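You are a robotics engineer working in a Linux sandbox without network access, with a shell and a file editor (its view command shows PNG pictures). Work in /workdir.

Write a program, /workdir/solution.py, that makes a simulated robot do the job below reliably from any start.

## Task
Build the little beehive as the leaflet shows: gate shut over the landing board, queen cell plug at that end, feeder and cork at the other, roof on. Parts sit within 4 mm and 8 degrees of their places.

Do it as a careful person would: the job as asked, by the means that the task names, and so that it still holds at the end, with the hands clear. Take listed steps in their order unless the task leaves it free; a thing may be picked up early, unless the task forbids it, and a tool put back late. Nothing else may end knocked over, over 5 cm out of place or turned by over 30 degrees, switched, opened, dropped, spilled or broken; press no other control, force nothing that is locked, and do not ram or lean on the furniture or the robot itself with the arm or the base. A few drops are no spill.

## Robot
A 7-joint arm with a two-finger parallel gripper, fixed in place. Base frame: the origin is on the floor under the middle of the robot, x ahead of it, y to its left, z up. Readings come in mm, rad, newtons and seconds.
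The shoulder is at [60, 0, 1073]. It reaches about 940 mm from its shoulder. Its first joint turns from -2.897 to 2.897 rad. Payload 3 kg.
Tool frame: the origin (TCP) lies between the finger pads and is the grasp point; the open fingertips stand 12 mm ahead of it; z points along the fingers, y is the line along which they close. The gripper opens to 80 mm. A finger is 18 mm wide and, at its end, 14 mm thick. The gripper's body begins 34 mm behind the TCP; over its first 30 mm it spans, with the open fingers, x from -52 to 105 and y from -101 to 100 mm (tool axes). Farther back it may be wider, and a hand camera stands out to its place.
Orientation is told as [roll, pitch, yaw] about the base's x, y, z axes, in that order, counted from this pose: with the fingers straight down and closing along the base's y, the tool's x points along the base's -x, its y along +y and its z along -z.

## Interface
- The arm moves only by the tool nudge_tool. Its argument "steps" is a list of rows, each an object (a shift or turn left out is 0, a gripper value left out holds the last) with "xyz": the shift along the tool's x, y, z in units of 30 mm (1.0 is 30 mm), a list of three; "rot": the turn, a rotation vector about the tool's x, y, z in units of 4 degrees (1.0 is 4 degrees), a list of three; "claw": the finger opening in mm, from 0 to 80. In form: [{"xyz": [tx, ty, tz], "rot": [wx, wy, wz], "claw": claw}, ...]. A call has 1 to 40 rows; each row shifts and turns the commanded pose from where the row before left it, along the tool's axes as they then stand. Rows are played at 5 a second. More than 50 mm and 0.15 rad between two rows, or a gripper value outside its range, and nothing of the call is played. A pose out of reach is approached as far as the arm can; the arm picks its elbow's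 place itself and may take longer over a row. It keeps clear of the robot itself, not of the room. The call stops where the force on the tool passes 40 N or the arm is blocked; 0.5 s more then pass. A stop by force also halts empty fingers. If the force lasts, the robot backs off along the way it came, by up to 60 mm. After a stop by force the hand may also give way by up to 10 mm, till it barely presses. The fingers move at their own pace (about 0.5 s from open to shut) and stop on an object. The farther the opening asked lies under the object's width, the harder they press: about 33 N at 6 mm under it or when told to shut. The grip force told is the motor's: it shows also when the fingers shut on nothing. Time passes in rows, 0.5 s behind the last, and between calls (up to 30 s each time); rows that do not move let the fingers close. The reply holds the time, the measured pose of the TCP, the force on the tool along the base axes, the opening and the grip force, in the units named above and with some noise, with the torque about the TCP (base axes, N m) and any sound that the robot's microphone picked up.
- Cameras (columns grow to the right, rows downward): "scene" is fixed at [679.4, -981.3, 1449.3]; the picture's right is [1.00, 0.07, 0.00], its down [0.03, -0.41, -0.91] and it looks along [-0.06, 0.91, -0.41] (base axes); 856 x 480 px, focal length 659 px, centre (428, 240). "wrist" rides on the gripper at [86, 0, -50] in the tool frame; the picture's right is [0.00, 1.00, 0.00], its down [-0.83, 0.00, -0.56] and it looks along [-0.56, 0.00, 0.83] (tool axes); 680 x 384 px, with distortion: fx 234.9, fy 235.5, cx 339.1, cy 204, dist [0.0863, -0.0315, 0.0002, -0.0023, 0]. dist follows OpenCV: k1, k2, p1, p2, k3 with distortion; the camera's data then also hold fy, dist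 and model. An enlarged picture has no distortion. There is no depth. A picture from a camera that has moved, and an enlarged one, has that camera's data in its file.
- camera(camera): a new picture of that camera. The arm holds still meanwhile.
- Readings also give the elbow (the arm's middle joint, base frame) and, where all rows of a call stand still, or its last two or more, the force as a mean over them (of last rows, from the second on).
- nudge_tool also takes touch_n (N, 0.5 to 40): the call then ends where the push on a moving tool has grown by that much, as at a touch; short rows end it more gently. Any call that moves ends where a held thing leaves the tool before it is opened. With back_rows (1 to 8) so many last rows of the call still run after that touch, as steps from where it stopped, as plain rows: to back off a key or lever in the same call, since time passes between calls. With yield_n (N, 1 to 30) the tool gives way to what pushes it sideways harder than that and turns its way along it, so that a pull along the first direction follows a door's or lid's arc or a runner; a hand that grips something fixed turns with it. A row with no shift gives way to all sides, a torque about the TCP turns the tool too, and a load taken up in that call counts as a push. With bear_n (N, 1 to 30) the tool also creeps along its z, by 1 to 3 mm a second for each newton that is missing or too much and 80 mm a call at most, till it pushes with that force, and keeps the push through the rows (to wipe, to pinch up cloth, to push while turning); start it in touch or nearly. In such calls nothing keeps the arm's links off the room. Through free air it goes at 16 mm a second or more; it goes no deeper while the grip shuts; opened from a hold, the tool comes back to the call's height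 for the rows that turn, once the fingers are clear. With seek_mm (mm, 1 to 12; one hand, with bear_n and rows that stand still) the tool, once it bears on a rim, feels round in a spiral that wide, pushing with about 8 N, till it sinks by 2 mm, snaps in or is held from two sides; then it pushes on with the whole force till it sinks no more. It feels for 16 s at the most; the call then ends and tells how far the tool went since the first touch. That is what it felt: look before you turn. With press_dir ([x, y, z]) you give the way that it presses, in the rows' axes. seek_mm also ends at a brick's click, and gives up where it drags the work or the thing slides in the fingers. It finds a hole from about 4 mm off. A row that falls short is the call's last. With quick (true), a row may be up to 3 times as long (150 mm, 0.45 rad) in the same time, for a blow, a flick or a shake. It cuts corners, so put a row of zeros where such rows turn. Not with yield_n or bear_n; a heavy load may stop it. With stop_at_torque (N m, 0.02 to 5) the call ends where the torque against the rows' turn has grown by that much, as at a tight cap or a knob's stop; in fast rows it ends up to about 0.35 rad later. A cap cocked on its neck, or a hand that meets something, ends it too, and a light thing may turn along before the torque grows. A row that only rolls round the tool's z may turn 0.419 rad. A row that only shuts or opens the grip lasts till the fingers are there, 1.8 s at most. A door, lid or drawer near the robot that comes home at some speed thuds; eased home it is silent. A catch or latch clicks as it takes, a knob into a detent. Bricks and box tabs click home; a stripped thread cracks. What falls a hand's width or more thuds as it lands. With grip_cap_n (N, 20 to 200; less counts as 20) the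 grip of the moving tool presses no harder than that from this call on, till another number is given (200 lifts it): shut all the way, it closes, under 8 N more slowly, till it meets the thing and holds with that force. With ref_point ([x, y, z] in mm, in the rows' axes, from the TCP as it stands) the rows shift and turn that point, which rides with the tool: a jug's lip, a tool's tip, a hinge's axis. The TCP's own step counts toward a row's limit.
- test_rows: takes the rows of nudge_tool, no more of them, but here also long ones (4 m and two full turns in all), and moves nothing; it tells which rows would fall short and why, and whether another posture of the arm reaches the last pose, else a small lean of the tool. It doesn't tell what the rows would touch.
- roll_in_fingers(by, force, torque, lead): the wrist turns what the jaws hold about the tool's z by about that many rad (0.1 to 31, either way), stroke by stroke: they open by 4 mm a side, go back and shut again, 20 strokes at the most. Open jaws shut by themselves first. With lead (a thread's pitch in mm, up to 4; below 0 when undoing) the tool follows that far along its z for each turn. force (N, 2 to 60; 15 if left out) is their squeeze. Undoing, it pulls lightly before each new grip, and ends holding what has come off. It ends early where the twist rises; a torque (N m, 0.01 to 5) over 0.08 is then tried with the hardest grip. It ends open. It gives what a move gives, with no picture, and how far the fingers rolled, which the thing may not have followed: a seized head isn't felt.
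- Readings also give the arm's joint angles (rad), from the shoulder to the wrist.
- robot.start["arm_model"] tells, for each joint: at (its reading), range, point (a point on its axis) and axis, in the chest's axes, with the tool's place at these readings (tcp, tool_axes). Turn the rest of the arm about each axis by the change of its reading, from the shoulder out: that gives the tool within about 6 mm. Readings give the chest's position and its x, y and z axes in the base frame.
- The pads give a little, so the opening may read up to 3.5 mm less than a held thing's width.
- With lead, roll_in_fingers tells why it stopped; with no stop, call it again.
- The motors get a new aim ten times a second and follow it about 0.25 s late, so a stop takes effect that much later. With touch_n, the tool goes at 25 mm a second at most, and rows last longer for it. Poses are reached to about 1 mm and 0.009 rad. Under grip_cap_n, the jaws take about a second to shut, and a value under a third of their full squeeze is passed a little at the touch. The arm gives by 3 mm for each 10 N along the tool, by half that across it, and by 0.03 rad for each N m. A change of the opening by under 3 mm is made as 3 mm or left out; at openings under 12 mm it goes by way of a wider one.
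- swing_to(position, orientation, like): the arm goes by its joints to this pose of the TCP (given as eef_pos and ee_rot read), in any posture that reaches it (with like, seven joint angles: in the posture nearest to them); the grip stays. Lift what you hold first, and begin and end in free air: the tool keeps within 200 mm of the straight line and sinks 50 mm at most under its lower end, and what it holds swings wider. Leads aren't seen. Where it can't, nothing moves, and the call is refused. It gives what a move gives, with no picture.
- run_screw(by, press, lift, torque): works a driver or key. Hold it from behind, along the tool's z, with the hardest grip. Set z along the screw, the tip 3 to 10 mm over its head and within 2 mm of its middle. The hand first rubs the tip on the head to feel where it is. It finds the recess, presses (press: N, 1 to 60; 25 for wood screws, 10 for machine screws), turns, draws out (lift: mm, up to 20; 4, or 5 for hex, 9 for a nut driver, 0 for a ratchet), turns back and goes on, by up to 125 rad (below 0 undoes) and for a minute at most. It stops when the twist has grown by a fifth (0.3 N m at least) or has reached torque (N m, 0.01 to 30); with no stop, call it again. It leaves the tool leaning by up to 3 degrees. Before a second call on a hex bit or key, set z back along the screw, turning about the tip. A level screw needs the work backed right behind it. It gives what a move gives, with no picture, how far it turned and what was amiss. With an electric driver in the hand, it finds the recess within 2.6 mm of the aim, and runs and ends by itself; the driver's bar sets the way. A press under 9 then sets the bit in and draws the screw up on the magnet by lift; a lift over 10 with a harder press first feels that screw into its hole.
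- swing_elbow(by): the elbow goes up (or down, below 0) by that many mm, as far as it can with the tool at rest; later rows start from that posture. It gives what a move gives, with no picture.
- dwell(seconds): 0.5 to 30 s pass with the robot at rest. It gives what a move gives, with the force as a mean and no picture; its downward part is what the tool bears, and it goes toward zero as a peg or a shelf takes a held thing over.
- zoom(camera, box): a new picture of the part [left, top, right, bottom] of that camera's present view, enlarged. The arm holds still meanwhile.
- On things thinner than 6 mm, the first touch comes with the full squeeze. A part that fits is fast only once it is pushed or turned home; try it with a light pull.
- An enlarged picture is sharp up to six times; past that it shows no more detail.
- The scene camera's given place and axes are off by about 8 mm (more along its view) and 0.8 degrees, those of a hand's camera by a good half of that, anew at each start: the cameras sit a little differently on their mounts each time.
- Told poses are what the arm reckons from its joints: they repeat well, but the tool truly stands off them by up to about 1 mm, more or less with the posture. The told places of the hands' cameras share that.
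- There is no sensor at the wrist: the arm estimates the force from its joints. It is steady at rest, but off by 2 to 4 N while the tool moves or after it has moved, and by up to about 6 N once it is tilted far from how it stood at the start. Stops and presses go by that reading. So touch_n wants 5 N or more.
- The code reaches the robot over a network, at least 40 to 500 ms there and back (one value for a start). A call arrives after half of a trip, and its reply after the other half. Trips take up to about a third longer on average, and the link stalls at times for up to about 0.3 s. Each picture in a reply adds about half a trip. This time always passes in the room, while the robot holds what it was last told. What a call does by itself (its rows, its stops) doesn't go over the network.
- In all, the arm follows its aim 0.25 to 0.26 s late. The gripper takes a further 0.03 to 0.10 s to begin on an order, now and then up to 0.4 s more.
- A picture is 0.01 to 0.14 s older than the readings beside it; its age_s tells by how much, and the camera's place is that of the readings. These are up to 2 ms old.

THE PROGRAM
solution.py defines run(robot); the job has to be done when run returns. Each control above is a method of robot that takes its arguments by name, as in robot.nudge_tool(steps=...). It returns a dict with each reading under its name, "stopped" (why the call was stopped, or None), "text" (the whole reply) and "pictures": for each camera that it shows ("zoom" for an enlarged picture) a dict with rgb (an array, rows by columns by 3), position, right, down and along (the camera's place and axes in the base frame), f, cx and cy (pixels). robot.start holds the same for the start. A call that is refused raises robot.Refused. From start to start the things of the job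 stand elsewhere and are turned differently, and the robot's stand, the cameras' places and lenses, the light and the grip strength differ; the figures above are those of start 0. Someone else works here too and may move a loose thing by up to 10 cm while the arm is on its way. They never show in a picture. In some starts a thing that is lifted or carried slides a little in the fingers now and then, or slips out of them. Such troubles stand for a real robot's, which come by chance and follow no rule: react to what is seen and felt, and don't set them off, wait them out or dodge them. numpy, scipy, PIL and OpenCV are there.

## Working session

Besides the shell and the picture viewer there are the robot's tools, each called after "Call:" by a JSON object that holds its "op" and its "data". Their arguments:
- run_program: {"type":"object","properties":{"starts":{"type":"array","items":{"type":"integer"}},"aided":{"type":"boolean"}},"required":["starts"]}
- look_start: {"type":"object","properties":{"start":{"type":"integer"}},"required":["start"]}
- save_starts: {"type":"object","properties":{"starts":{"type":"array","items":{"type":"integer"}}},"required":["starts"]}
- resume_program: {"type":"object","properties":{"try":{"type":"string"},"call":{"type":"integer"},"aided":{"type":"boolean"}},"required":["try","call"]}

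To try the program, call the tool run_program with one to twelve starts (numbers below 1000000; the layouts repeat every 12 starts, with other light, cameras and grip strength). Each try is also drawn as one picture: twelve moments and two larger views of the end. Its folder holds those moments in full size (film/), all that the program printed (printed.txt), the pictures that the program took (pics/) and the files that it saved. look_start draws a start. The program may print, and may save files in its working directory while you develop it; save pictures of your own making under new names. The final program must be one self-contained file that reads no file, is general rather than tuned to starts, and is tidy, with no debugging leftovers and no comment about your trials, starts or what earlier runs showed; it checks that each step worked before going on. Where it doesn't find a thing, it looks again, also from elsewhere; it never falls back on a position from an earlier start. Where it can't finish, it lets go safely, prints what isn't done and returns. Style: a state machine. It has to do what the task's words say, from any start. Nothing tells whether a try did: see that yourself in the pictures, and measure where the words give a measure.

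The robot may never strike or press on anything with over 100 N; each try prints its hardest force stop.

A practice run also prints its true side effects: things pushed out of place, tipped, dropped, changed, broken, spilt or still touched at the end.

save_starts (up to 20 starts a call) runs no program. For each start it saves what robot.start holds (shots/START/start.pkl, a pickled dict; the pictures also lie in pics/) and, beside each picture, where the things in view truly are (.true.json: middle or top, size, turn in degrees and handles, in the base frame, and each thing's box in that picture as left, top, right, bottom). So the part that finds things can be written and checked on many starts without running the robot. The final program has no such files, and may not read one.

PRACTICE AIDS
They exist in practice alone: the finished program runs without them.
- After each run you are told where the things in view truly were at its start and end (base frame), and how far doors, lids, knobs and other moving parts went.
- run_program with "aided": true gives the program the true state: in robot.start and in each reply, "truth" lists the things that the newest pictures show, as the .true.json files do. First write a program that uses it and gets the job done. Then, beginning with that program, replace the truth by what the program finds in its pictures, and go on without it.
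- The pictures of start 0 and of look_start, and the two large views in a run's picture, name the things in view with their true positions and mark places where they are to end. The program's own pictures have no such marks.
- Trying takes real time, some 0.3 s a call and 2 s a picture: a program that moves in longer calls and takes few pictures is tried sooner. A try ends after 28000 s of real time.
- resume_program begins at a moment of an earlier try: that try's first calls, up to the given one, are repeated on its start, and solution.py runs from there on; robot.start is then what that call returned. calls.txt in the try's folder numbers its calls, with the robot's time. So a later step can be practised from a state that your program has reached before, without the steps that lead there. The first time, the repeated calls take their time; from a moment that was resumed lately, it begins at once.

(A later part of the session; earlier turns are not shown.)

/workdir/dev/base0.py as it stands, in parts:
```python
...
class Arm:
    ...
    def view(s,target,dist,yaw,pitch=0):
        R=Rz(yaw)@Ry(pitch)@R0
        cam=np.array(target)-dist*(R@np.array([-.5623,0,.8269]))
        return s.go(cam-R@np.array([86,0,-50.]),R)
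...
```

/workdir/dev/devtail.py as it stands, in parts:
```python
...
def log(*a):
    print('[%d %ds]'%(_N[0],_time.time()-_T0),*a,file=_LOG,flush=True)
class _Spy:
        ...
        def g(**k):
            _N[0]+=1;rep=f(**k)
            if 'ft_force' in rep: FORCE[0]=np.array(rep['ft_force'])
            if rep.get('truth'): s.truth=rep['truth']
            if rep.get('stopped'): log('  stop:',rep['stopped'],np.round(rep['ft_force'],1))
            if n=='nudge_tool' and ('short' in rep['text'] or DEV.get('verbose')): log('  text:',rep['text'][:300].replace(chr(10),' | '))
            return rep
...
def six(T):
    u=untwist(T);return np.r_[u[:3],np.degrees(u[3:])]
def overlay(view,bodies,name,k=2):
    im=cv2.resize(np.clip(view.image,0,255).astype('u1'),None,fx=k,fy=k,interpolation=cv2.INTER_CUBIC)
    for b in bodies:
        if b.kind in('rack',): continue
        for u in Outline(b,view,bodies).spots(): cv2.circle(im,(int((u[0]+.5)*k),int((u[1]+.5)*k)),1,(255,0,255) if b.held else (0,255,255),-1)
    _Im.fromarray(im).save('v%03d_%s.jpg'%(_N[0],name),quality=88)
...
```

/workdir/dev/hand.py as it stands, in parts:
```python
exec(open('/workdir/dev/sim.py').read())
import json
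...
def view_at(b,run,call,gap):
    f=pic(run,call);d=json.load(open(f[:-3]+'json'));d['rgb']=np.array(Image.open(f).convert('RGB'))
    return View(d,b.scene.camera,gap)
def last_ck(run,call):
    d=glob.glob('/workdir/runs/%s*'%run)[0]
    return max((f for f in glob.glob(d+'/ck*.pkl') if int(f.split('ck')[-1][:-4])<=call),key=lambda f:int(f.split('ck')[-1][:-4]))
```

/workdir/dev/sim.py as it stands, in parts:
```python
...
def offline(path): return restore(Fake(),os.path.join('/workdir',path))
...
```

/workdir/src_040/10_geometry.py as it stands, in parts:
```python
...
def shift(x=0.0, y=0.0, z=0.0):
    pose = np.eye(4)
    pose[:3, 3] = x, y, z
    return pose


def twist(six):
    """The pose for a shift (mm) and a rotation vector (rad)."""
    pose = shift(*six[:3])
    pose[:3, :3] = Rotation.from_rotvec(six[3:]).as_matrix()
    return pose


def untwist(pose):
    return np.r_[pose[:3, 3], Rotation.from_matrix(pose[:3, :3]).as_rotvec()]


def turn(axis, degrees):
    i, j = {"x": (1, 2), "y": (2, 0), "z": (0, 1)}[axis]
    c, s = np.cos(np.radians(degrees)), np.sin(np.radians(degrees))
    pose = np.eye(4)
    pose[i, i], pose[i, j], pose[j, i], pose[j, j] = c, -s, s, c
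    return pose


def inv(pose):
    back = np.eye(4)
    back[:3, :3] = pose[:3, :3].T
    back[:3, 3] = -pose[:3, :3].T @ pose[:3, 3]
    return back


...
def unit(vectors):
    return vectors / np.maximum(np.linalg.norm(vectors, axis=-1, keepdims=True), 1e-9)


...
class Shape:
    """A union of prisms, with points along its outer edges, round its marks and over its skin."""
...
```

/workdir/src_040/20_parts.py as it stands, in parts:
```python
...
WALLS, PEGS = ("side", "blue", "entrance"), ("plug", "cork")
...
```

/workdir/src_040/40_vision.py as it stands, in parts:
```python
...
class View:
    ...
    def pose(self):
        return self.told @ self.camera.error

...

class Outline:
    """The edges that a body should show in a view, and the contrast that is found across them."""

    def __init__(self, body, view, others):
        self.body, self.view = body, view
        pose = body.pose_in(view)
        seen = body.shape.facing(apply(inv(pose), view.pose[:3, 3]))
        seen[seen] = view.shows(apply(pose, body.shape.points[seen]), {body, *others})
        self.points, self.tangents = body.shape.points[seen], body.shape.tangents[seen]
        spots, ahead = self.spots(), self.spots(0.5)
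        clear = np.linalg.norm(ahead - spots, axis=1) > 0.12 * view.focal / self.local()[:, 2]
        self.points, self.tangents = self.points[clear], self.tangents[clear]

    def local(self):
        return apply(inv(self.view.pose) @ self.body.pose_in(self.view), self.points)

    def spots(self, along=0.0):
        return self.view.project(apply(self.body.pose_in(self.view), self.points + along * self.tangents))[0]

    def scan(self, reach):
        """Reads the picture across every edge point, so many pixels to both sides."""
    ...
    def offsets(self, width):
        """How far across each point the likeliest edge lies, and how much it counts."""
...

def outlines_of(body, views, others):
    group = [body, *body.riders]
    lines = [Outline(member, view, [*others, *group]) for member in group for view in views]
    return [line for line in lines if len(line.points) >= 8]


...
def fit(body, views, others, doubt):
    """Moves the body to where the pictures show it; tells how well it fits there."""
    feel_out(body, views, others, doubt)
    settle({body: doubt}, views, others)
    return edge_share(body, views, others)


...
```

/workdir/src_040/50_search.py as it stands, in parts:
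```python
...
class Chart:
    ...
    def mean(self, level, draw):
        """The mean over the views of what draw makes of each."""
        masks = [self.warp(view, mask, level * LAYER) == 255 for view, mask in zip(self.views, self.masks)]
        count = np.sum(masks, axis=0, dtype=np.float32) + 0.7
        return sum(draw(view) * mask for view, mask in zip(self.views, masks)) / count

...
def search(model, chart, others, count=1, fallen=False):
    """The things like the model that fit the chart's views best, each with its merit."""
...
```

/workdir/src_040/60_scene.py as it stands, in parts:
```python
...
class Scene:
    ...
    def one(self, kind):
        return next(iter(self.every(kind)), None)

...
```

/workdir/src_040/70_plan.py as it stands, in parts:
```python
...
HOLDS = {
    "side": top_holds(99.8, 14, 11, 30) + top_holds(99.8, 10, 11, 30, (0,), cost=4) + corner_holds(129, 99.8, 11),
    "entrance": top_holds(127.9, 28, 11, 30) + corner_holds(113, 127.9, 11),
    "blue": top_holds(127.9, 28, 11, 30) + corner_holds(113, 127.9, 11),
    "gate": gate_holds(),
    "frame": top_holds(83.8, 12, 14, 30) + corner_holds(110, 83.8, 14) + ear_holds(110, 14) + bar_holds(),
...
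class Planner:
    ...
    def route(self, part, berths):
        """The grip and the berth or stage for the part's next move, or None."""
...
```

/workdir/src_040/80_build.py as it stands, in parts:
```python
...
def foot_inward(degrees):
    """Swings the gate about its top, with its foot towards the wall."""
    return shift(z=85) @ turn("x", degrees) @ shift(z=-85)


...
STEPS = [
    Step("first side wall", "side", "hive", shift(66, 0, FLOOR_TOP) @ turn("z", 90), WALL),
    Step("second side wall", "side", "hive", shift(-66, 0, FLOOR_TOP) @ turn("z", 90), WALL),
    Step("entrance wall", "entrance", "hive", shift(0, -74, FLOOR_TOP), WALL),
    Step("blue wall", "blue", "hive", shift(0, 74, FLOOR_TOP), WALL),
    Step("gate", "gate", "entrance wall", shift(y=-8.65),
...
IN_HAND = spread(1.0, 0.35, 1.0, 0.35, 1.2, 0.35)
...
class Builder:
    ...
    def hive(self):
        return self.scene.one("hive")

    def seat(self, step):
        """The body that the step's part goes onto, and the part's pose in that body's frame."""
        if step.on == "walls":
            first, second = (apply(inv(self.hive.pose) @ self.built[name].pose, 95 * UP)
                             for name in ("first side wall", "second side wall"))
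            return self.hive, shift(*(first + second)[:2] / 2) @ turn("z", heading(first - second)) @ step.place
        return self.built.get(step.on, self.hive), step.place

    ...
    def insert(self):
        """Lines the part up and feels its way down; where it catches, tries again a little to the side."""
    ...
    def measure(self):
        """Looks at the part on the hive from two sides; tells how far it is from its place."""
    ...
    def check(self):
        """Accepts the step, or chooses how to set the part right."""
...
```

View /tmp/m.png

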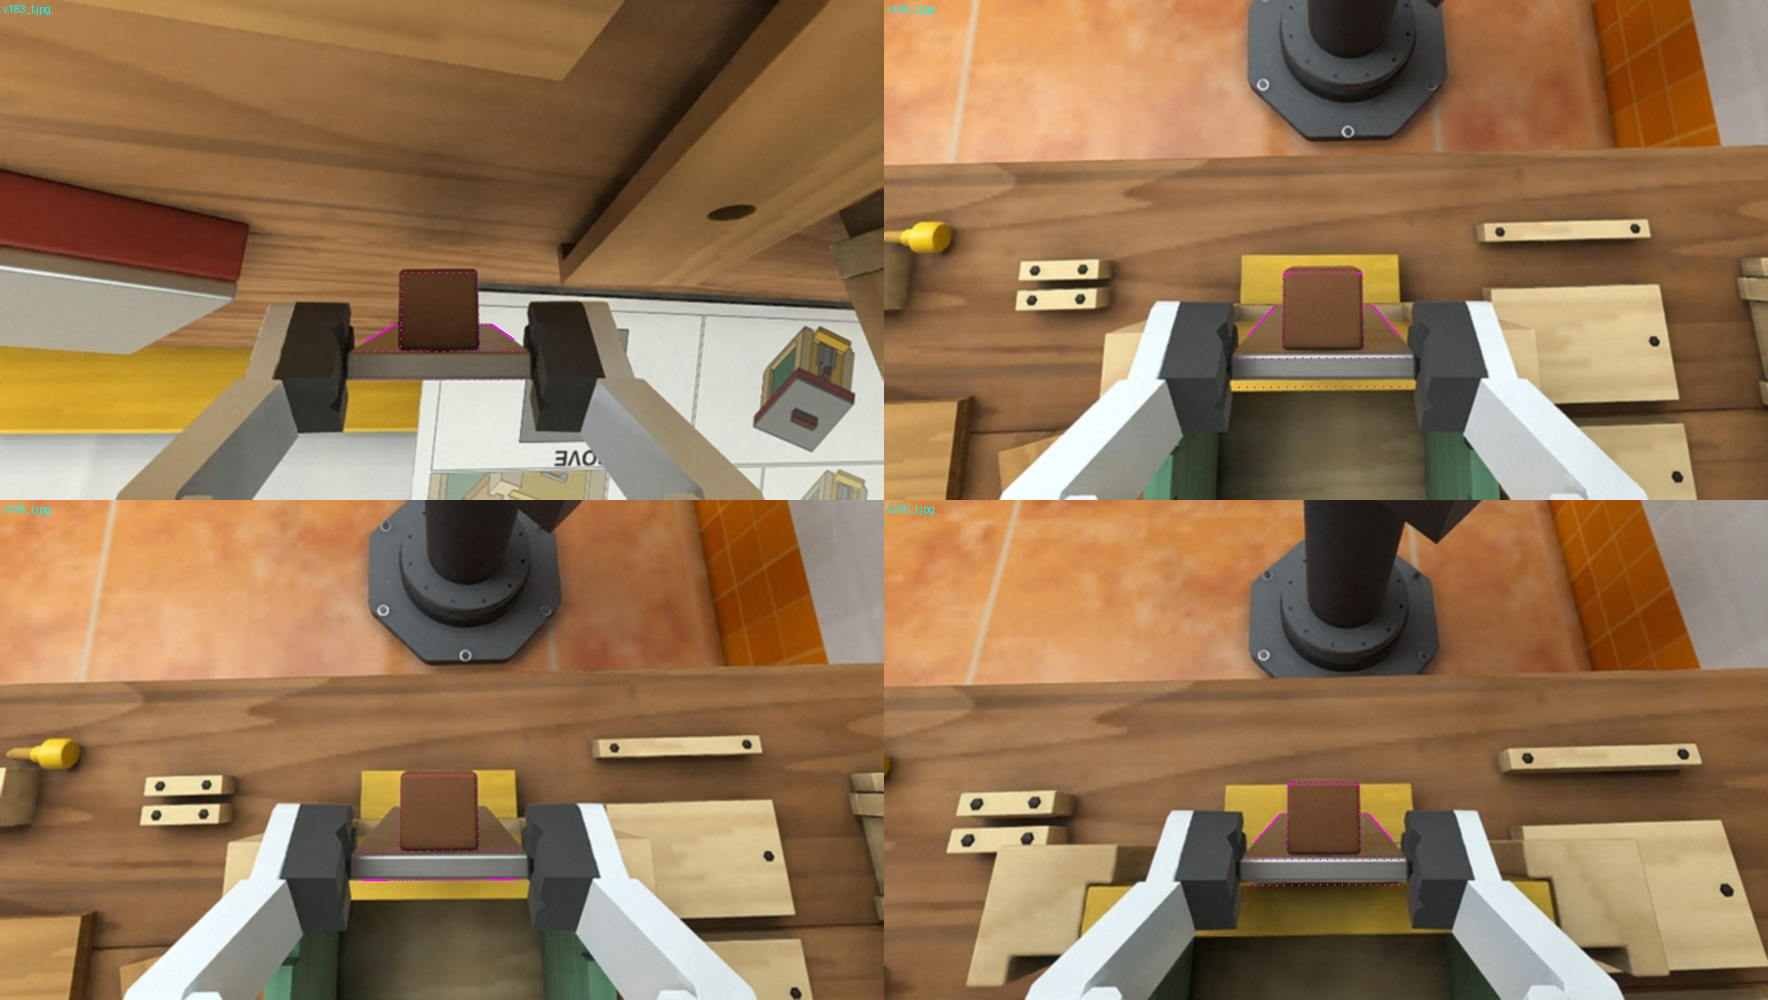

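```bash
cd /workdir; cat > /tmp/g3.py <<'EOF'
import sys,re
sys.path.insert(0,'/workdir/dev'); exec(open('/workdir/dev/hand.py').read())
src=open('/workdir/src/40_vision.py').read()
i=src.index('class Outline'); j=src.index('def outlines_of')
exec(src[i:j].replace('0.12 * view.focal','0.04 * view.focal'))
def facing(self, eye):
    rays = unit(eye - self.points)
    first, second = (rays * self.first).sum(1) > 0.04, (rays * self.second).sum(1) > 0.04
    return np.where(self.limb, first != second, first | second)
Shape.facing=facing
def marks(body,views,others):
    found=[]
    for line in outlines_of(body,views,others):
        line.scan(3); o,w=line.offsets(1.0); found.append(w*np.exp(-.5*(o/.9)**2))
    return np.concatenate(found) if found else np.zeros(1)
for run in sys.argv[1:]:
    L=open('/workdir/runs/%s/log.txt'%run).read().split('\n')
    cur=None;step=None
    for l in L:
        m=re.search(r'STATE \w+ (.*)',l)
        if m: step=m.group(1)
        if step!='gate': continue
        m=re.search(r'route hold \[(.*?)\].*berth (\w+)',l)
        if m:
            s=np.array(m.group(1).split(),float);cur=m.group(2)
            h=min(HOLDS['gate'],key=lambda h:np.linalg.norm(untwist(inv(h.approach)@twist(np.r_[s[:3],np.radians(s[3:])]))*[1,1,1,50,50,50]))
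            if cur=='hive': print(run,'hold',s.round(),'w',h.width)
        m=re.search(r'^\[(\d+) .*in hand (\S+) \[(.*?)\]',l)
        if m and cur=='hive':
            call=int(m.group(1));old=np.array(m.group(3).split(),float)
            b=offline(last_ck(run,call));g=b.scene.one('gate'); g.held=True
            v=view_at(b,run,call,round(h.width-.7));row=[]
            for a in range(-9,16,3):
                P=shift(z=7)
                g.pose=P@turn('y',a)@inv(P)@inv(h.pose)
                s=fit(g,[v],[g],IN_HAND); mk=marks(g,[v],[g])
                row.append((round(float((mk-.4).sum())),round(s,2),six(g.pose@h.pose)[[0,2,4]].round(1).tolist(),g.pose))
            row.sort(key=lambda r:-r[0]);best=row[0]
            other=[r for r in row if abs(r[2][2]-best[2][2])>2]
            print('  ',call,'old',m.group(2),old[[0,2,4]],'new',best[:3],'| next',other[0][:3] if other else None)
            g.pose=best[-1]; _N[0]=call; overlay(v,[g],'t'+run)
EOF
nproc; ls -d runs/040_* runs/038_* runs/039_* | xargs -n1 basename | xargs -P 4 -I{} sh -c 'OMP_NUM_THREADS=1 python3 /tmp/g3.py {} > /tmp/g3_{}.txt 2>&1'; cat /tmp/g3_*.txt | cut -c1-170
```

```text
2
038_start149 hold [  0.   1.  93.  97. -97.  46.] w 36
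   196 old 0.83 [ 2.85 -0.69  0.84] new (44, 0.73, [0.9, 0.6, -0.2]) | next (29, 0.79, [3.3, -0.4, -8.2])
   203 old 0.89 [ 3.19 -0.92  0.52] new (41, 0.66, [0.6, 0.8, 0.2]) | next (32, 0.82, [4.1, -0.9, -7.8])
   205 old 0.85 [ 2.91 -0.84  1.97] new (39, 0.67, [0.5, 0.9, 0.1]) | next (32, 0.83, [3.9, -0.8, -7.4])
   207 old 0.88 [ 3.27 -0.97  0.56] new (34, 0.86, [3.8, -0.8, -7.3]) | next (34, 0.86, [3.0, -0.4, -5.1])
038_start152 hold [  0.  -4.  89. 109. 109. -31.] w 36
   188 old 0.97 [-2.    1.52  0.71] new (86, 0.97, [-1.9, 1.5, 0.6]) | next (18, 0.52, [-2.4, 2.4, 7.1])
   196 old 0.86 [-0.52  0.52 -0.47] new (69, 0.85, [-0.5, 0.5, -0.5]) | next (13, 0.49, [-3.6, 3.5, 14.0])
038_start154 hold [  0.   1.  93.  97. -97.  46.] w 36
   196 old 0.82 [ 0.96 -2.18 -0.26] new (51, 0.71, [-0.2, -1.6, -0.6]) | next (23, 0.72, [1.5, -2.0, -6.2])
   203 old 0.71 [-2.56  0.35 -0.33] new (29, 0.55, [-2.8, 0.2, 3.6]) | next (24, 0.71, [0.3, -0.4, -10.0])
038_start154 hold [   0.  -13.   88. -127.  127.    0.] w 16
   1095 old 0.77 [-1.76  1.03  0.69] new (52, 0.77, [-1.7, 1.0, 0.7]) | next (21, 0.56, [2.3, -1.0, -4.0])
   1100 old 0.75 [-0.44  0.25  0.08] new (49, 0.75, [-0.2, 0.1, -0.0]) | next (23, 0.56, [0.9, -0.1, -2.4])
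039_start36 hold [  0. -13.  88. 127. 127.  -0.] w 16
   281 old 0.82 [ 1.19  0.3  -0.16] new (87, 0.82, [1.2, 0.3, -0.2]) | next (22, 0.51, [1.3, -0.4, -2.7])
   288 old 0.78 [ 1.2   0.39 -0.44] new (78, 0.78, [1.2, 0.4, -0.5]) | next (-2, 0.39, [-1.9, 1.2, 6.1])
039_start37 hold [  0.  -4.  89. 109. 109. -31.] w 36
   294 old 0.90 [-3.38  3.04  2.03] new (74, 0.89, [-1.1, 1.5, 0.1]) | next (34, 0.63, [-3.9, 3.7, 4.6])
   300 old 0.83 [ 0.18  0.59 -0.48] new (68, 0.84, [0.2, 0.6, -0.5]) | next (39, 0.65, [2.4, -1.1, -3.7])
039_start39 hold [  0.   1.  93.  97. -97.  46.] w 36
   169 old 0.80 [-1.12  0.54  0.39] new (77, 0.87, [-1.3, 0.7, 0.2]) | next (32, 0.84, [1.4, -0.2, -8.0])
039_start39 hold [  0.   1.  93.  97. -97.  46.] w 36
   211 old 0.82 [ 2.37 -0.53 -0.02] new (74, 0.84, [-0.9, 1.3, 0.0]) | next (26, 0.75, [1.8, 0.3, -7.7])
   217 old 0.84 [ 2.65 -0.69 -0.02] new (65, 0.79, [-0.4, 1.0, -0.1]) | next (30, 0.82, [1.5, 0.3, -5.3])
039_start40 hold [   0.  -13.   88. -127.  127.    0.] w 16
   165 old 0.72 [-0.29  1.49 -1.22] new (47, 0.73, [-0.1, 1.6, -1.4]) | next (24, 0.57, [2.3, 0.2, -4.6])
039_start40 hold [  0.   1.  93.  97. -97.  46.] w 36
   293 old 0.80 [-1.9   1.59  0.06] new (66, 0.81, [-1.1, 0.1, -0.6]) | next (26, 0.75, [0.8, 0.8, -9.0])
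   299 old 0.78 [-0.13  1.07 -1.16] new (57, 0.75, [-0.3, 0.5, -1.3]) | next (30, 0.8, [1.0, 0.8, -5.5])
039_start41 hold [  0.  -1.  92. 100. 100. -43.] w 36
   242 old 0.91 [-1.67  2.63  0.93] new (78, 0.91, [-1.5, 2.5, 0.8]) | next (13, 0.49, [-2.7, 3.6, 6.4])
   252 old 0.85 [-0.8   2.17  0.15] new (68, 0.84, [-0.2, 1.8, -0.4]) | next (47, 0.71, [-1.5, 2.8, 1.8])
   254 old 0.84 [-0.86  2.17  0.22] new (67, 0.84, [-0.3, 1.7, -0.4]) | next (16, 0.5, [-2.5, 3.8, 5.9])
040_start156 hold [  0.  -2.  91. 105. 105. -37.] w 36
   191 old 0.85 [-0.71  0.01  0.96] new (69, 0.85, [-0.7, -0.0, 0.9]) | next (11, 0.47, [-2.3, 1.6, 9.6])
   198 old 0.89 [ 0.1  -0.92  0.51] new (75, 0.89, [0.4, -1.1, 0.2]) | next (27, 0.58, [-0.9, 0.9, 5.5])
   200 old 0.89 [ 0.04 -0.89  0.58] new (76, 0.89, [0.3, -1.1, 0.3]) | next (28, 0.59, [-1.2, 1.1, 6.4])
040_start157 hold [  0.  -4.  89. 109. 109. -31.] w 36
   200 old 0.87 [-3.15  1.05  0.41] new (71, 0.9, [-4.1, 1.7, 1.1]) | next (65, 0.83, [-1.3, -0.3, -1.0])
   207 old 0.81 [-0.57 -0.82 -1.25] new (61, 0.8, [0.0, -1.3, -1.7]) | next (32, 0.6, [0.6, -0.6, 8.7])
040_start158 hold [  0.  -4.  89. 109. 109. -31.] w 36
   199 old 0.90 [-4.11  2.25  0.17] new (69, 0.88, [-3.8, 2.0, -0.1]) | next (68, 0.8, [-1.9, 0.5, -3.6])
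   206 old 0.93 [-0.88 -0.68 -1.97] new (80, 0.93, [-0.8, -0.8, -2.1]) | next (36, 0.64, [-2.1, 0.5, 1.7])
   208 old 0.91 [-0.83 -0.71 -1.98] new (77, 0.91, [-0.8, -0.7, -1.9]) | next (22, 0.55, [-2.4, 0.8, 3.3])
040_start159 hold [  0.   1.  93.  97. -97.  46.] w 36
   195 old 0.84 [ 1.2  -0.15 -0.09] new (76, 0.85, [-1.5, 1.4, -0.2]) | next (34, 0.87, [1.5, 0.3, -9.1])
   202 old 0.79 [ 0.87 -0.75  2.82] new (60, 0.75, [-2.5, 1.1, 2.5]) | next (31, 0.81, [0.3, 0.8, -5.1])
   204 old 0.67 [0.12 1.01 2.04] new (59, 0.75, [-1.6, 1.2, 1.7]) | next (31, 0.81, [1.1, 0.2, -6.6])
040_start160 hold [   0.  -13.   88. -127.  127.    0.] w 16
   161 old 0.68 [-0.32  2.29 -1.73] new (39, 0.68, [-0.2, 2.2, -1.8]) | next (29, 0.61, [-1.6, 2.6, 1.8])
   166 old 0.79 [-0.38  2.26 -1.56] new (55, 0.79, [-0.4, 2.3, -1.5]) | next (23, 0.57, [1.8, 0.7, -3.8])
   168 old 0.78 [-0.09  2.09 -1.68] new (54, 0.79, [0.2, 1.9, -1.8]) | next (6, 0.45, [-0.1, 0.2, 5.2])
040_start161 hold [  0.   1.  93.  97. -97.  46.] w 36
   183 old 0.87 [ 1.6  -0.27  0.28] new (82, 0.89, [-1.4, 1.5, 0.3]) | next (35, 0.87, [1.3, 0.3, -5.7])
   190 old 0.72 [ 1.13  0.17 -2.91] new (61, 0.72, [-1.9, 0.9, 5.0]) | next (31, 0.81, [2.5, -0.3, -7.1])
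   192 old 0.72 [ 2.31  0.04 -0.93] new (72, 0.79, [-2.6, 1.6, 5.0]) | next (29, 0.78, [3.1, -0.6, -8.6])
   194 old 0.70 [ 1.17  0.13 -2.85] new (72, 0.76, [-2.4, 1.2, 5.1]) | next (30, 0.8, [2.2, -0.2, -6.3])
   196 old 0.84 [ 3.37 -0.09 -8.67] new (68, 0.76, [-2.1, 1.1, 5.0]) | next (30, 0.8, [3.0, -0.6, -8.2])
   198 old 0.84 [ 3.09 -0.64 -8.29] new (76, 0.83, [1.1, -1.8, 4.9]) | next (28, 0.78, [3.1, -0.6, -8.3])
040_start162 hold [  0.   1.  93.  97. -97.  46.] w 36
   199 old 0.73 [ 0.85 -1.56  0.49] new (34, 0.61, [1.2, -1.6, -1.4]) | next (16, 0.62, [1.2, -1.1, -9.0])
   210 old 0.76 [-2.97 -0.05  0.09] new (37, 0.63, [0.1, -1.9, -0.3]) | next (31, 0.81, [2.8, -1.5, -9.5])
040_start163 hold [  0.  -2.  91. 105. 105. -37.] w 36
   228 old 0.90 [-3.29  1.85  2.96] new (74, 0.9, [-3.1, 1.7, 2.8]) | next (67, 0.84, [-0.8, 2.5, 0.1])
   235 old 0.91 [ 0.8  -1.22 -0.55] new (79, 0.91, [0.8, -1.3, -0.6]) | next (40, 0.65, [1.6, -2.0, -2.8])
040_start164 hold [  0.  -4.  89. 109. 109. -31.] w 36
   205 old 0.96 [-3.68  3.91  2.85] new (81, 0.96, [-3.6, 3.8, 2.7]) | next (34, 0.62, [0.3, 0.8, -2.3])
   212 old 0.86 [-0.02  1.35 -0.12] new (71, 0.86, [0.0, 1.3, -0.2]) | next (42, 0.67, [1.0, -0.3, -2.4])
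040_start165 hold [  0.   1.  93.  97.  97. -46.] w 36
   218 old 0.82 [-2.45  1.79  0.35] new (71, 0.87, [-2.0, 1.5, -0.1]) | next (48, 0.71, [-1.5, 1.0, -2.6])
   225 old 0.88 [-1.92  1.04  0.37] new (73, 0.88, [-1.7, 0.9, 0.1]) | next (51, 0.73, [-0.3, -0.1, -2.3])
040_start166 hold [  0.  -4.  89. 109. 109. -31.] w 36
   242 old 0.85 [-1.94  1.53  0.9 ] new (67, 0.85, [-1.9, 1.5, 0.8]) | next (46, 0.7, [-0.4, 0.1, -2.7])
   251 old 0.94 [ 0.08  0.04 -0.74] new (83, 0.94, [0.3, -0.1, -0.9]) | next (35, 0.63, [-1.8, 1.1, 3.4])
040_start167 hold [  0.  -1.  92. 100. 100. -43.] w 36
   175 old 0.87 [-3.5   3.63  2.74] new (69, 0.86, [-3.0, 3.2, 2.1]) | next (62, 0.81, [-2.2, 2.5, -0.8])
   182 old 0.90 [-0.59  0.86  0.06] new (78, 0.9, [-0.5, 0.8, -0.1]) | next (47, 0.7, [1.0, -0.4, -2.4])
```

```bash
cd /workdir; python3 - <<'EOF'
import sys; sys.path.insert(0,'/workdir/dev'); from ed import sub
sub('10_','''        rays = eye - self.points
        first, second = (rays * self.first).sum(1) > 0, (rays * self.second).sum(1) > 0
''','''        rays = unit(eye - self.points)
        first, second = (rays * self.first).sum(1) > 0.04, (rays * self.second).sum(1) > 0.04
''')
sub('40_','''        spots, ahead = self.spots(), self.spots(0.5)
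        clear = np.linalg.norm(ahead - spots, axis=1) > 0.12 * view.focal / self.local()[:, 2]
''','''        stretch = np.linalg.norm(self.spots(0.5) - self.spots(), axis=1) * 2 * self.local()[:, 2] / view.focal
        clear = stretch > (0.08 if body.kind == "gate" else 0.24)
''')
sub('40_','''def edge_share(body, views, others):
    """The share of the body's edges that the pictures have where they should be."""
    found = []
    for line in outlines_of(body, views, others):
        line.scan(3)
        offsets, weights = line.offsets(1.0)
        found.append(weights * np.exp(-0.5 * (offsets / 0.9) ** 2))
    return float(np.concatenate(found).mean()) if found else 0.0
''','''def edge_marks(body, views, others):
    """For each point of the body's edges, from 0 to 1, how well the pictures have an edge there."""
    found = []
    for line in outlines_of(body, views, others):
        line.scan(3)
        offsets, weights = line.offsets(1.0)
        found.append(weights * np.exp(-0.5 * (offsets / 0.9) ** 2))
    return np.concatenate(found) if found else np.zeros(1)


def edge_share(body, views, others):
    """The share of the body's edges that the pictures have where they should be."""
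    return float(edge_marks(body, views, others).mean())
''')
sub('80_','''        if part.kind not in PEGS and edge_share(part, [view], bodies) < 0.42:
            self.find_swung(view)
''','''        if part.kind == "gate" and self.berth.anchor:
            self.find_sag(view)
        if part.kind not in PEGS and edge_share(part, [view], bodies) < 0.42:
            self.find_swung(view)
''')
sub('80_','''    def find_swung(self, view):
''','''    def find_sag(self, view):
        """Finds how far the held gate's foot has sagged outward; the pose that explains most edges wins."""
        part, bodies, found = self.part, self.scene.bodies, []
        for start in (part.pose, *(inv(self.hold.pose) @ foot_inward(-sag) for sag in range(0, 16, 3))):
            part.pose = start
            fit(part, [view], bodies, IN_HAND)
            inward = np.degrees(untwist(self.hold.pose @ part.pose)[3])
            found.append(((edge_marks(part, [view], bodies) - 0.4).sum() - 2 * max(inward, 0), part.pose))
        self.grip = part.pose = max(found, key=lambda pair: pair[0])[1]
        self.hand_views = []

    def find_swung(self, view):
''')
sub('80_','''    "gate": [shift(z=height) for height in (10, 20, 30, 40)],
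''','''    "gate": [shift(z=height) for height in (10, 20, 30, 40)]
    + [shift(x, -9) @ foot_inward(-lean) for x in (-12, -6, 0, 6, 12) for lean in (0, 8, 16)],
''')
EOF
sed -n 215,310p src/50_search.py; grep -n -A62 "def confirm" src/60_scene.py
```

```text
    return (edge_share(body, views, others) + 0.5 * paint) * min(1, shown / enough) * vivid


def best_views(body, views, others, count):
    """The views that show most of the body."""
    points = apply(body.pose, body.shape.points[::5])
    worth = [view.shows(points, others).mean() * view.focal / np.linalg.norm(view.pose[:3, 3] - body.middle)
             for view in views]
    return [views[k] for k in np.argsort(worth)[::-1][:count] if worth[k] > 0.1 * max(worth)]


def gate_slots(rack):
    """The side walls' slots in their rack, either way round; the gate can be stood up in them."""
    return [rack.pose @ shift(y=slot) @ turn("z", yaw) for slot in RACKS["wall rack"]["side"] for yaw in (0, 180)]


def guesses(kind, chart, others, count, fallen):
    """Poses worth trying: in the holders that the thing belongs in, and wherever the chart suggests."""
    for other in others:
        if other.kind == "block" and kind in PEGS:
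            yield from (other.pose @ shift(30 * side, 0, BLOCK_TOP) for side in SIGNS)
        if {other.kind, kind} == {"gate", "stand"} and other.pose[2, 2] > 0.9:
            yield from (levelled(other.pose) @ turn("z", yaw) for yaw in (0, 180))
        if (other.kind, kind) == ("wall rack", "gate"):
            yield from (slot @ GATE_IN_SLOT for slot in gate_slots(other))
        for slot, yaw in itertools.product(RACKS.get(kind, {}).get(other.kind, ()), (0, 180)):
            yield levelled(other.pose) @ turn("z", yaw) @ shift(y=-slot)
    for way in range(len(RESTS[kind]) if fallen else USUAL_RESTS.get(kind, 1)):
        for pose in chart.candidates(kind, way, count + (5 if kind in ("hive", "leaflet", *SMALL) else 2)):
            yield pose
            if kind in ("gate", *PEGS):
                middle = shift(*apply(pose, SHAPES[kind].middle))
                yield middle @ turn("z", 180) @ inv(middle) @ pose


def search(model, chart, others, count=1, fallen=False):
    """The things like the model that fit the chart's views best, each with its merit."""
    kind, tried = model.kind, []
    for pose in guesses(kind, chart, others, count, fallen):
        body = model.twin(pose)
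        views = best_views(body, chart.views, others, 4)
        if not views:
            continue
        fit(body, views, others, spread(4, 4, 1.5, *[LEANS.get(kind, 0.1)] * 2, 4))
        rise = apply(body.pose, body.shape.points)[:, 2].min() - apply(pose, body.shape.points)[:, 2].min()
        gaps = {other: separation(body.shape, body.pose, other.shape, other.pose, 12) for other in others}
        if all(gap > -4 for other, gap in gaps.items() if other.kind != "block" or kind not in PEGS):
            on_easel = any(gap < 12 for other, gap in gaps.items() if other.kind == "easel" and kind == "gate")
            tried.append((merit_of(body, views, others) - 0.06 * max(0, abs(rise) - 2.5) - 0.35 * on_easel, body))
    found = []
    for merit, body in sorted(tried, key=lambda pair: -pair[0]):
        if all(np.linalg.norm(body.middle - other.middle) > 40 for _, other in found):
            found.append((merit, body))
    return found[:count]


def uncovered(body, others):
    """The share of the body that has nothing over it."""
    points, sky = apply(body.pose, body.shape.points[::5]), body.middle + 2000 * UP
    covered = [other.shape.hides(apply(inv(other.pose), points), apply(inv(other.pose), sky)) for other in others]
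    return 1 - np.any(covered, axis=0).mean()


def search_fallen(model, views, others, low, high):
    """Ways in which a thing like the model may lie, lean or hang between the corners, each with its merit."""
    found = []
    for pose in tumbles(model.shape, views, others, low, high):
        body = model.twin(pose)
        for doubt in (4, 2):
            fit(body, views, others, spread(*[doubt] * 6))
        if body.kind in PEGS:
            body.pose = body.pose @ turn("z", heading(body.pose[2]) - 90)
        if body.kind == "blue" and body.pose[2, 2] < 0:
            body.pose = body.pose @ shift(z=body.shape.high[2]) @ turn("x", 180)
        gap = apply(body.pose, body.shape.points)[:, 2].min() - low[2]
        for other in others:
            gap = separation(body.shape, body.pose, other.shape, other.pose, gap)
        found.append((merit_of(body, views, others) - 0.05 * np.clip(abs(gap) - 2.5, 0, 8), body))
    return found


def face_rails(wall, views, others):
    """Turns the entrance wall's model round if the rails show on its plain face."""
    spots = np.array([(22 * a, -5.6, z) for a in SIGNS for z in (30, 37, 44, 51)])
    yellow = []
    for side in SIGNS:
        points, found = apply(wall.pose, spots * (1, side, 1)), [0.35]
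        plain = Body("blue", wall.pose)
        for view in views:
            seen = view.shows(points, [plain, *(body for body in others if body is not wall)])
            if seen.any():
                tones = tone(view.sample(view.project(points[seen])[0][None])[0]) - view.camera.table_tone
                found += list(tones[:, 1])
        yellow.append(np.mean(found))
    if yellow[0] > yellow[1]:
        wall.pose = wall.pose @ turn("z", 180)
276:    def confirm(self, body, views):
277-        """Fits a standing body to new pictures and tells whether it has shifted; it is a setback if it is gone."""
278-        before = body.pose
279-        fit_either(body, views, self.bodies, on_table(2, 1), on_table(7, 3), 0.1)
280-        share = edge_share(body, views, self.bodies)
281-        log("  confirm", body.kind, round(share, 2), six(inv(before) @ body.pose)[[0, 1, 5]])
282-        if share < STILL_THERE:
283-            body.put(before)
284-            raise Setback(f"the {body.kind} is not where it was")
285-        return apart(before, body.pose)[0] > 4
286-
287-    def missing(self, group):
288-        return {kind: count - len(self.every(kind)) for kind, count in group.items() if count > len(self.every(kind))}
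289-
290-    def take_stock(self, views, around=None):
291-        """Searches the views for everything that is not known yet, big things first."""
292-        for group in filter(self.missing, INVENTORY):
293-            middle, half = (around.middle, 240) if around else (self.middle, 520)
294-            chart = Chart(views, self.bodies, middle, half, self.table)
295-            for kind, count in self.missing(group).items():
296-                for merit, body in search(Body(kind), chart, self.bodies, count):
297-                    log("  found", kind, round(merit, 2), body.middle.round())
298-                    if merit > FOUND:
299-                        self.enter(body, views)
300-
301-    def look_closer(self):
302-        """Searches for what is still missing in closer pictures round the things that are known."""
303-        for body in [body for kind in ("block", "gate", "cover", "blue") for body in self.every(kind)]:
304-            if any(map(self.missing, INVENTORY)):
305-                self.take_stock(self.views_of(body, (-60, 0, 60), 260, 130), body)
306-
307-    def enter(self, body, views):
308-        if body.kind == "entrance":
309-            face_rails(body, views, self.bodies)
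310-        self.bodies.append(body)
311-
312-    def depth_in_kit(self, point):
313-        """How far the point is inside the area that the kit first took up, where there is sure to be table."""
314-        return cv2.pointPolygonTest(self.ground, (point[0], point[1]), True)
315-
316-    def free_spots(self, near, radius, ample):
317-        """Places among the kit with this much bare table round them, first those that are near and have ample room."""
318-        grid = np.array([(*near[:2] + step, self.table + 5) for step in
319-                         np.mgrid[-420:421:20, -420:421:20].reshape(2, -1).T])
320-        grid = grid[[self.depth_in_kit(spot) > 0 for spot in grid]]
321-        room = np.full(len(grid), 999.0)
322-        for body in self.besides(self.load):
323-            footprint = apply(body.pose, body.shape.cloud[::4])[:, :2]
324-            room = np.minimum(room, np.linalg.norm(grid[:, None, :2] - footprint, axis=2).min(1))
325-        spots = []
326-        for k in np.argsort(np.linalg.norm(grid - near, axis=1) - 3 * np.minimum(room, ample)):
327-            if room[k] > radius and all(np.linalg.norm(grid[k] - spot) > 35 for spot in spots):
328-                spots.append(grid[k] - 5 * UP)
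329-        return spots
330-
331-    def touch_table(self):
332-        """The table's true height, felt with the fingertips on the hive's nearest post."""
333-        hive = self.one("hive")
334-        tops = apply(hive.pose, [(69 * a, 77 * b, POST_TOP + FINGERTIP) for a in SIGNS for b in SIGNS])
335-        top = min(tops, key=lambda point: np.linalg.norm(point - self.arm.shoulder))
336-        pose = shift(*top) @ turn("z", heading(top - self.arm.shoulder)) @ DOWN
337-        self.arm.fingers(0)
338-        self.travel(raised(pose, 45))
```

```bash
cd /workdir; grep -n -B2 -A75 "def leads" src/60_scene.py | sed -n 1,140p; grep -n "zoom" runs/040_start161/calls.txt | awk '$1+0>200 && $1+0<216' | cut -c1-100
```

```text
242-        return sorted(found, key=lambda pair: -pair[0])
243-
244:    def leads(self, body):
245-        """Yields likely poses of a lost body: where it was last seen, round there, and then on the whole table."""
246-        if body.lost:
247-            yield body
248-        below = body.twin(raised(body.pose, min(0, self.table + 60 - body.middle[2])))
249-        for near in (True, False):
250-            views = self.views_of(below, (-70, 0, 70), 300, 130) if near else self.sweep(turned=-6)
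251-            places = []
252-            for merit, lead in self.sightings(body, views, *((below.middle, 220) if near else (self.middle, 460))):
253-                new = all(np.linalg.norm(lead.middle - place) > 60 for place in places)
254-                if new and merit > STILL_THERE and len(places) < 3:
255-                    places.append(lead.middle)
256-                    yield lead
257-
258-    def refind(self, body):
259-        """Finds a body that has been moved or has fallen; each lead gets a close look from all sides."""
260-        results = []
261-        for lead in self.leads(body):
262-            views = self.views_of(lead, ALL_SIDES, 170 + 0.8 * body.shape.radius, 45, 12)
263-            results += [(merit, found, views) for merit, found in self.sightings(body, views, lead.middle, 55)[:1]]
264-            log("  refind", body.kind, lead.middle.round(), *[(round(m, 2), f.middle.round(), f.pose[2, :3]) for m, f, _ in results[-1:]])
265-            if results and results[-1][0] > CERTAIN:
266-                break
267-        merit, found, views = max(results, key=lambda result: result[0], default=(0, None, None))
268-        if merit < FOUND:
269-            raise Setback(f"the {body.kind} is not in sight")
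270-        body.put(found.pose)
271-        body.lost = False
272-        if body.kind == "entrance":
273-            face_rails(body, views, self.bodies)
274-        overlay(views[-1], self.bodies, "refind_" + body.kind)
275-
276-    def confirm(self, body, views):
277-        """Fits a standing body to new pictures and tells whether it has shifted; it is a setback if it is gone."""
278-        before = body.pose
279-        fit_either(body, views, self.bodies, on_table(2, 1), on_table(7, 3), 0.1)
280-        share = edge_share(body, views, self.bodies)
281-        log("  confirm", body.kind, round(share, 2), six(inv(before) @ body.pose)[[0, 1, 5]])
282-        if share < STILL_THERE:
283-            body.put(before)
284-            raise Setback(f"the {body.kind} is not where it was")
285-        return apart(before, body.pose)[0] > 4
286-
287-    def missing(self, group):
288-        return {kind: count - len(self.every(kind)) for kind, count in group.items() if count > len(self.every(kind))}
289-
290-    def take_stock(self, views, around=None):
291-        """Searches the views for everything that is not known yet, big things first."""
292-        for group in filter(self.missing, INVENTORY):
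293-            middle, half = (around.middle, 240) if around else (self.middle, 520)
294-            chart = Chart(views, self.bodies, middle, half, self.table)
295-            for kind, count in self.missing(group).items():
296-                for merit, body in search(Body(kind), chart, self.bodies, count):
297-                    log("  found", kind, round(merit, 2), body.middle.round())
298-                    if merit > FOUND:
299-                        self.enter(body, views)
300-
301-    def look_closer(self):
302-        """Searches for what is still missing in closer pictures round the things that are known."""
303-        for body in [body for kind in ("block", "gate", "cover", "blue") for body in self.every(kind)]:
304-            if any(map(self.missing, INVENTORY)):
305-                self.take_stock(self.views_of(body, (-60, 0, 60), 260, 130), body)
306-
307-    def enter(self, body, views):
308-        if body.kind == "entrance":
309-            face_rails(body, views, self.bodies)
310-        self.bodies.append(body)
311-
312-    def depth_in_kit(self, point):
313-        """How far the point is inside the area that the kit first took up, where there is sure to be table."""
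314-        return cv2.pointPolygonTest(self.ground, (point[0], point[1]), True)
315-
316-    def free_spots(self, near, radius, ample):
317-        """Places among the kit with this much bare table round them, first those that are near and have ample room."""
318-        grid = np.array([(*near[:2] + step, self.table + 5) for step in
319-                         np.mgrid[-420:421:20, -420:421:20].reshape(2, -1).T])
202:202 416.3 s zoom
209:209 429.2 s zoom
211:211 433.1 s zoom
215:215 440.8 s zoom
```

```bash
cd /workdir; sed -n 222,243p src/60_scene.py; cat > /tmp/g4.py <<'EOF'
import sys,re
sys.path.insert(0,'/workdir/dev'); exec(open('/workdir/dev/hand.py').read())
run='040_start161'
b=offline(last_ck(run,143)); sc=b.scene
g=sc.one('gate'); b.part=g; b.step=STEPS[4]; b.hive.riders.append(g)
views=[view_at(b,run,c,44) for c in (209,211)]
sc.views_of=lambda *a,**k: views
anchor,place=b.seat(b.step); g.pose=anchor.pose@place@shift(z=45)
t=time.time()
try: print(b.measure())
except Setback as e: print(e)
print(time.time()-t, g.middle, six(g.pose))
print('plan',b.check.__name__)
berths=b.berths(); r=b.planner.route(g,berths); print(r and (six(r[0].approach),r[0].width,r[1].anchor and r[1].anchor.kind))
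EOF
python3 /tmp/g4.py; python3 dev/mont.py 2 0.65 /tmp/v000_check0_gate.jpg /tmp/v000_check1_gate.jpg
```

```text
        if len(sightings) < 4:
            raise Setback("the hive's floor does not show well enough")
        x = least_squares(misfit, np.zeros(10), loss="soft_l1").x
        self.camera.error, hive.pose = twist(x[:6]), hive.pose @ twist([*x[6:9], 0, 0, x[9]])
        for _ in range(2):
            settle({hive: spread(2, 2, 2, 0.01, 0.01, 1)}, views, self.bodies, spread(2, 2, 2, 0.3, 0.3, 0.3))
        self.table = hive.pose[2, 3]

    def sightings(self, body, views, middle, half):
        """Where the views may show the body, at rest or fallen, within so far of the middle; the likeliest first."""
        others = self.besides(body, *body.riders)
        known = [other for other in others if other.kind not in ("block", "stand")]
        found = search(body, Chart(views, known, middle, half + 60, self.table), others, 3, fallen=True)
        if body.kind != "hive":
            top = middle[2] + 50 if half < 100 else self.table + CRUISE
            low, high = np.r_[middle[:2] - half, self.table], np.r_[middle[:2] + half, top]
            found += search_fallen(body, views, others, low, high)
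        found = [(merit * min(1, uncovered(other, others) / (0.3 if body.kind in PEGS else 0.7)), other)
                 for merit, other in found if self.depth_in_kit(other.middle) > -FENCE]
        return sorted(found, key=lambda pair: -pair[0])

  confirm hive 0.62 [-0.11  0.31  0.14]
  measure [0.31 0.4  0.15 0.1  0.25 0.2  0.15 0.13 0.15 0.05 0.15 0.11 0.4  0.6  0.51 0.72 0.47 0.26 0.41 0.68 0.53 0.71 0.42 0.61 0.25 0.18 0.25 0.47 0.2  0.31 0.22 0.18 0.23 0.17 0.24 0.19 0.22 0.18 0.23
 0.18 0.24 0.18] [-7.51 -9.94  0.64] 13.6
(array([-7.51, -9.94,  0.64]), np.float64(13.592982452893182))
4.801227807998657 [404.58 309.28 809.08] [403.79 308.25 763.57 -10.76   3.71 -38.07]
plan check
None
```

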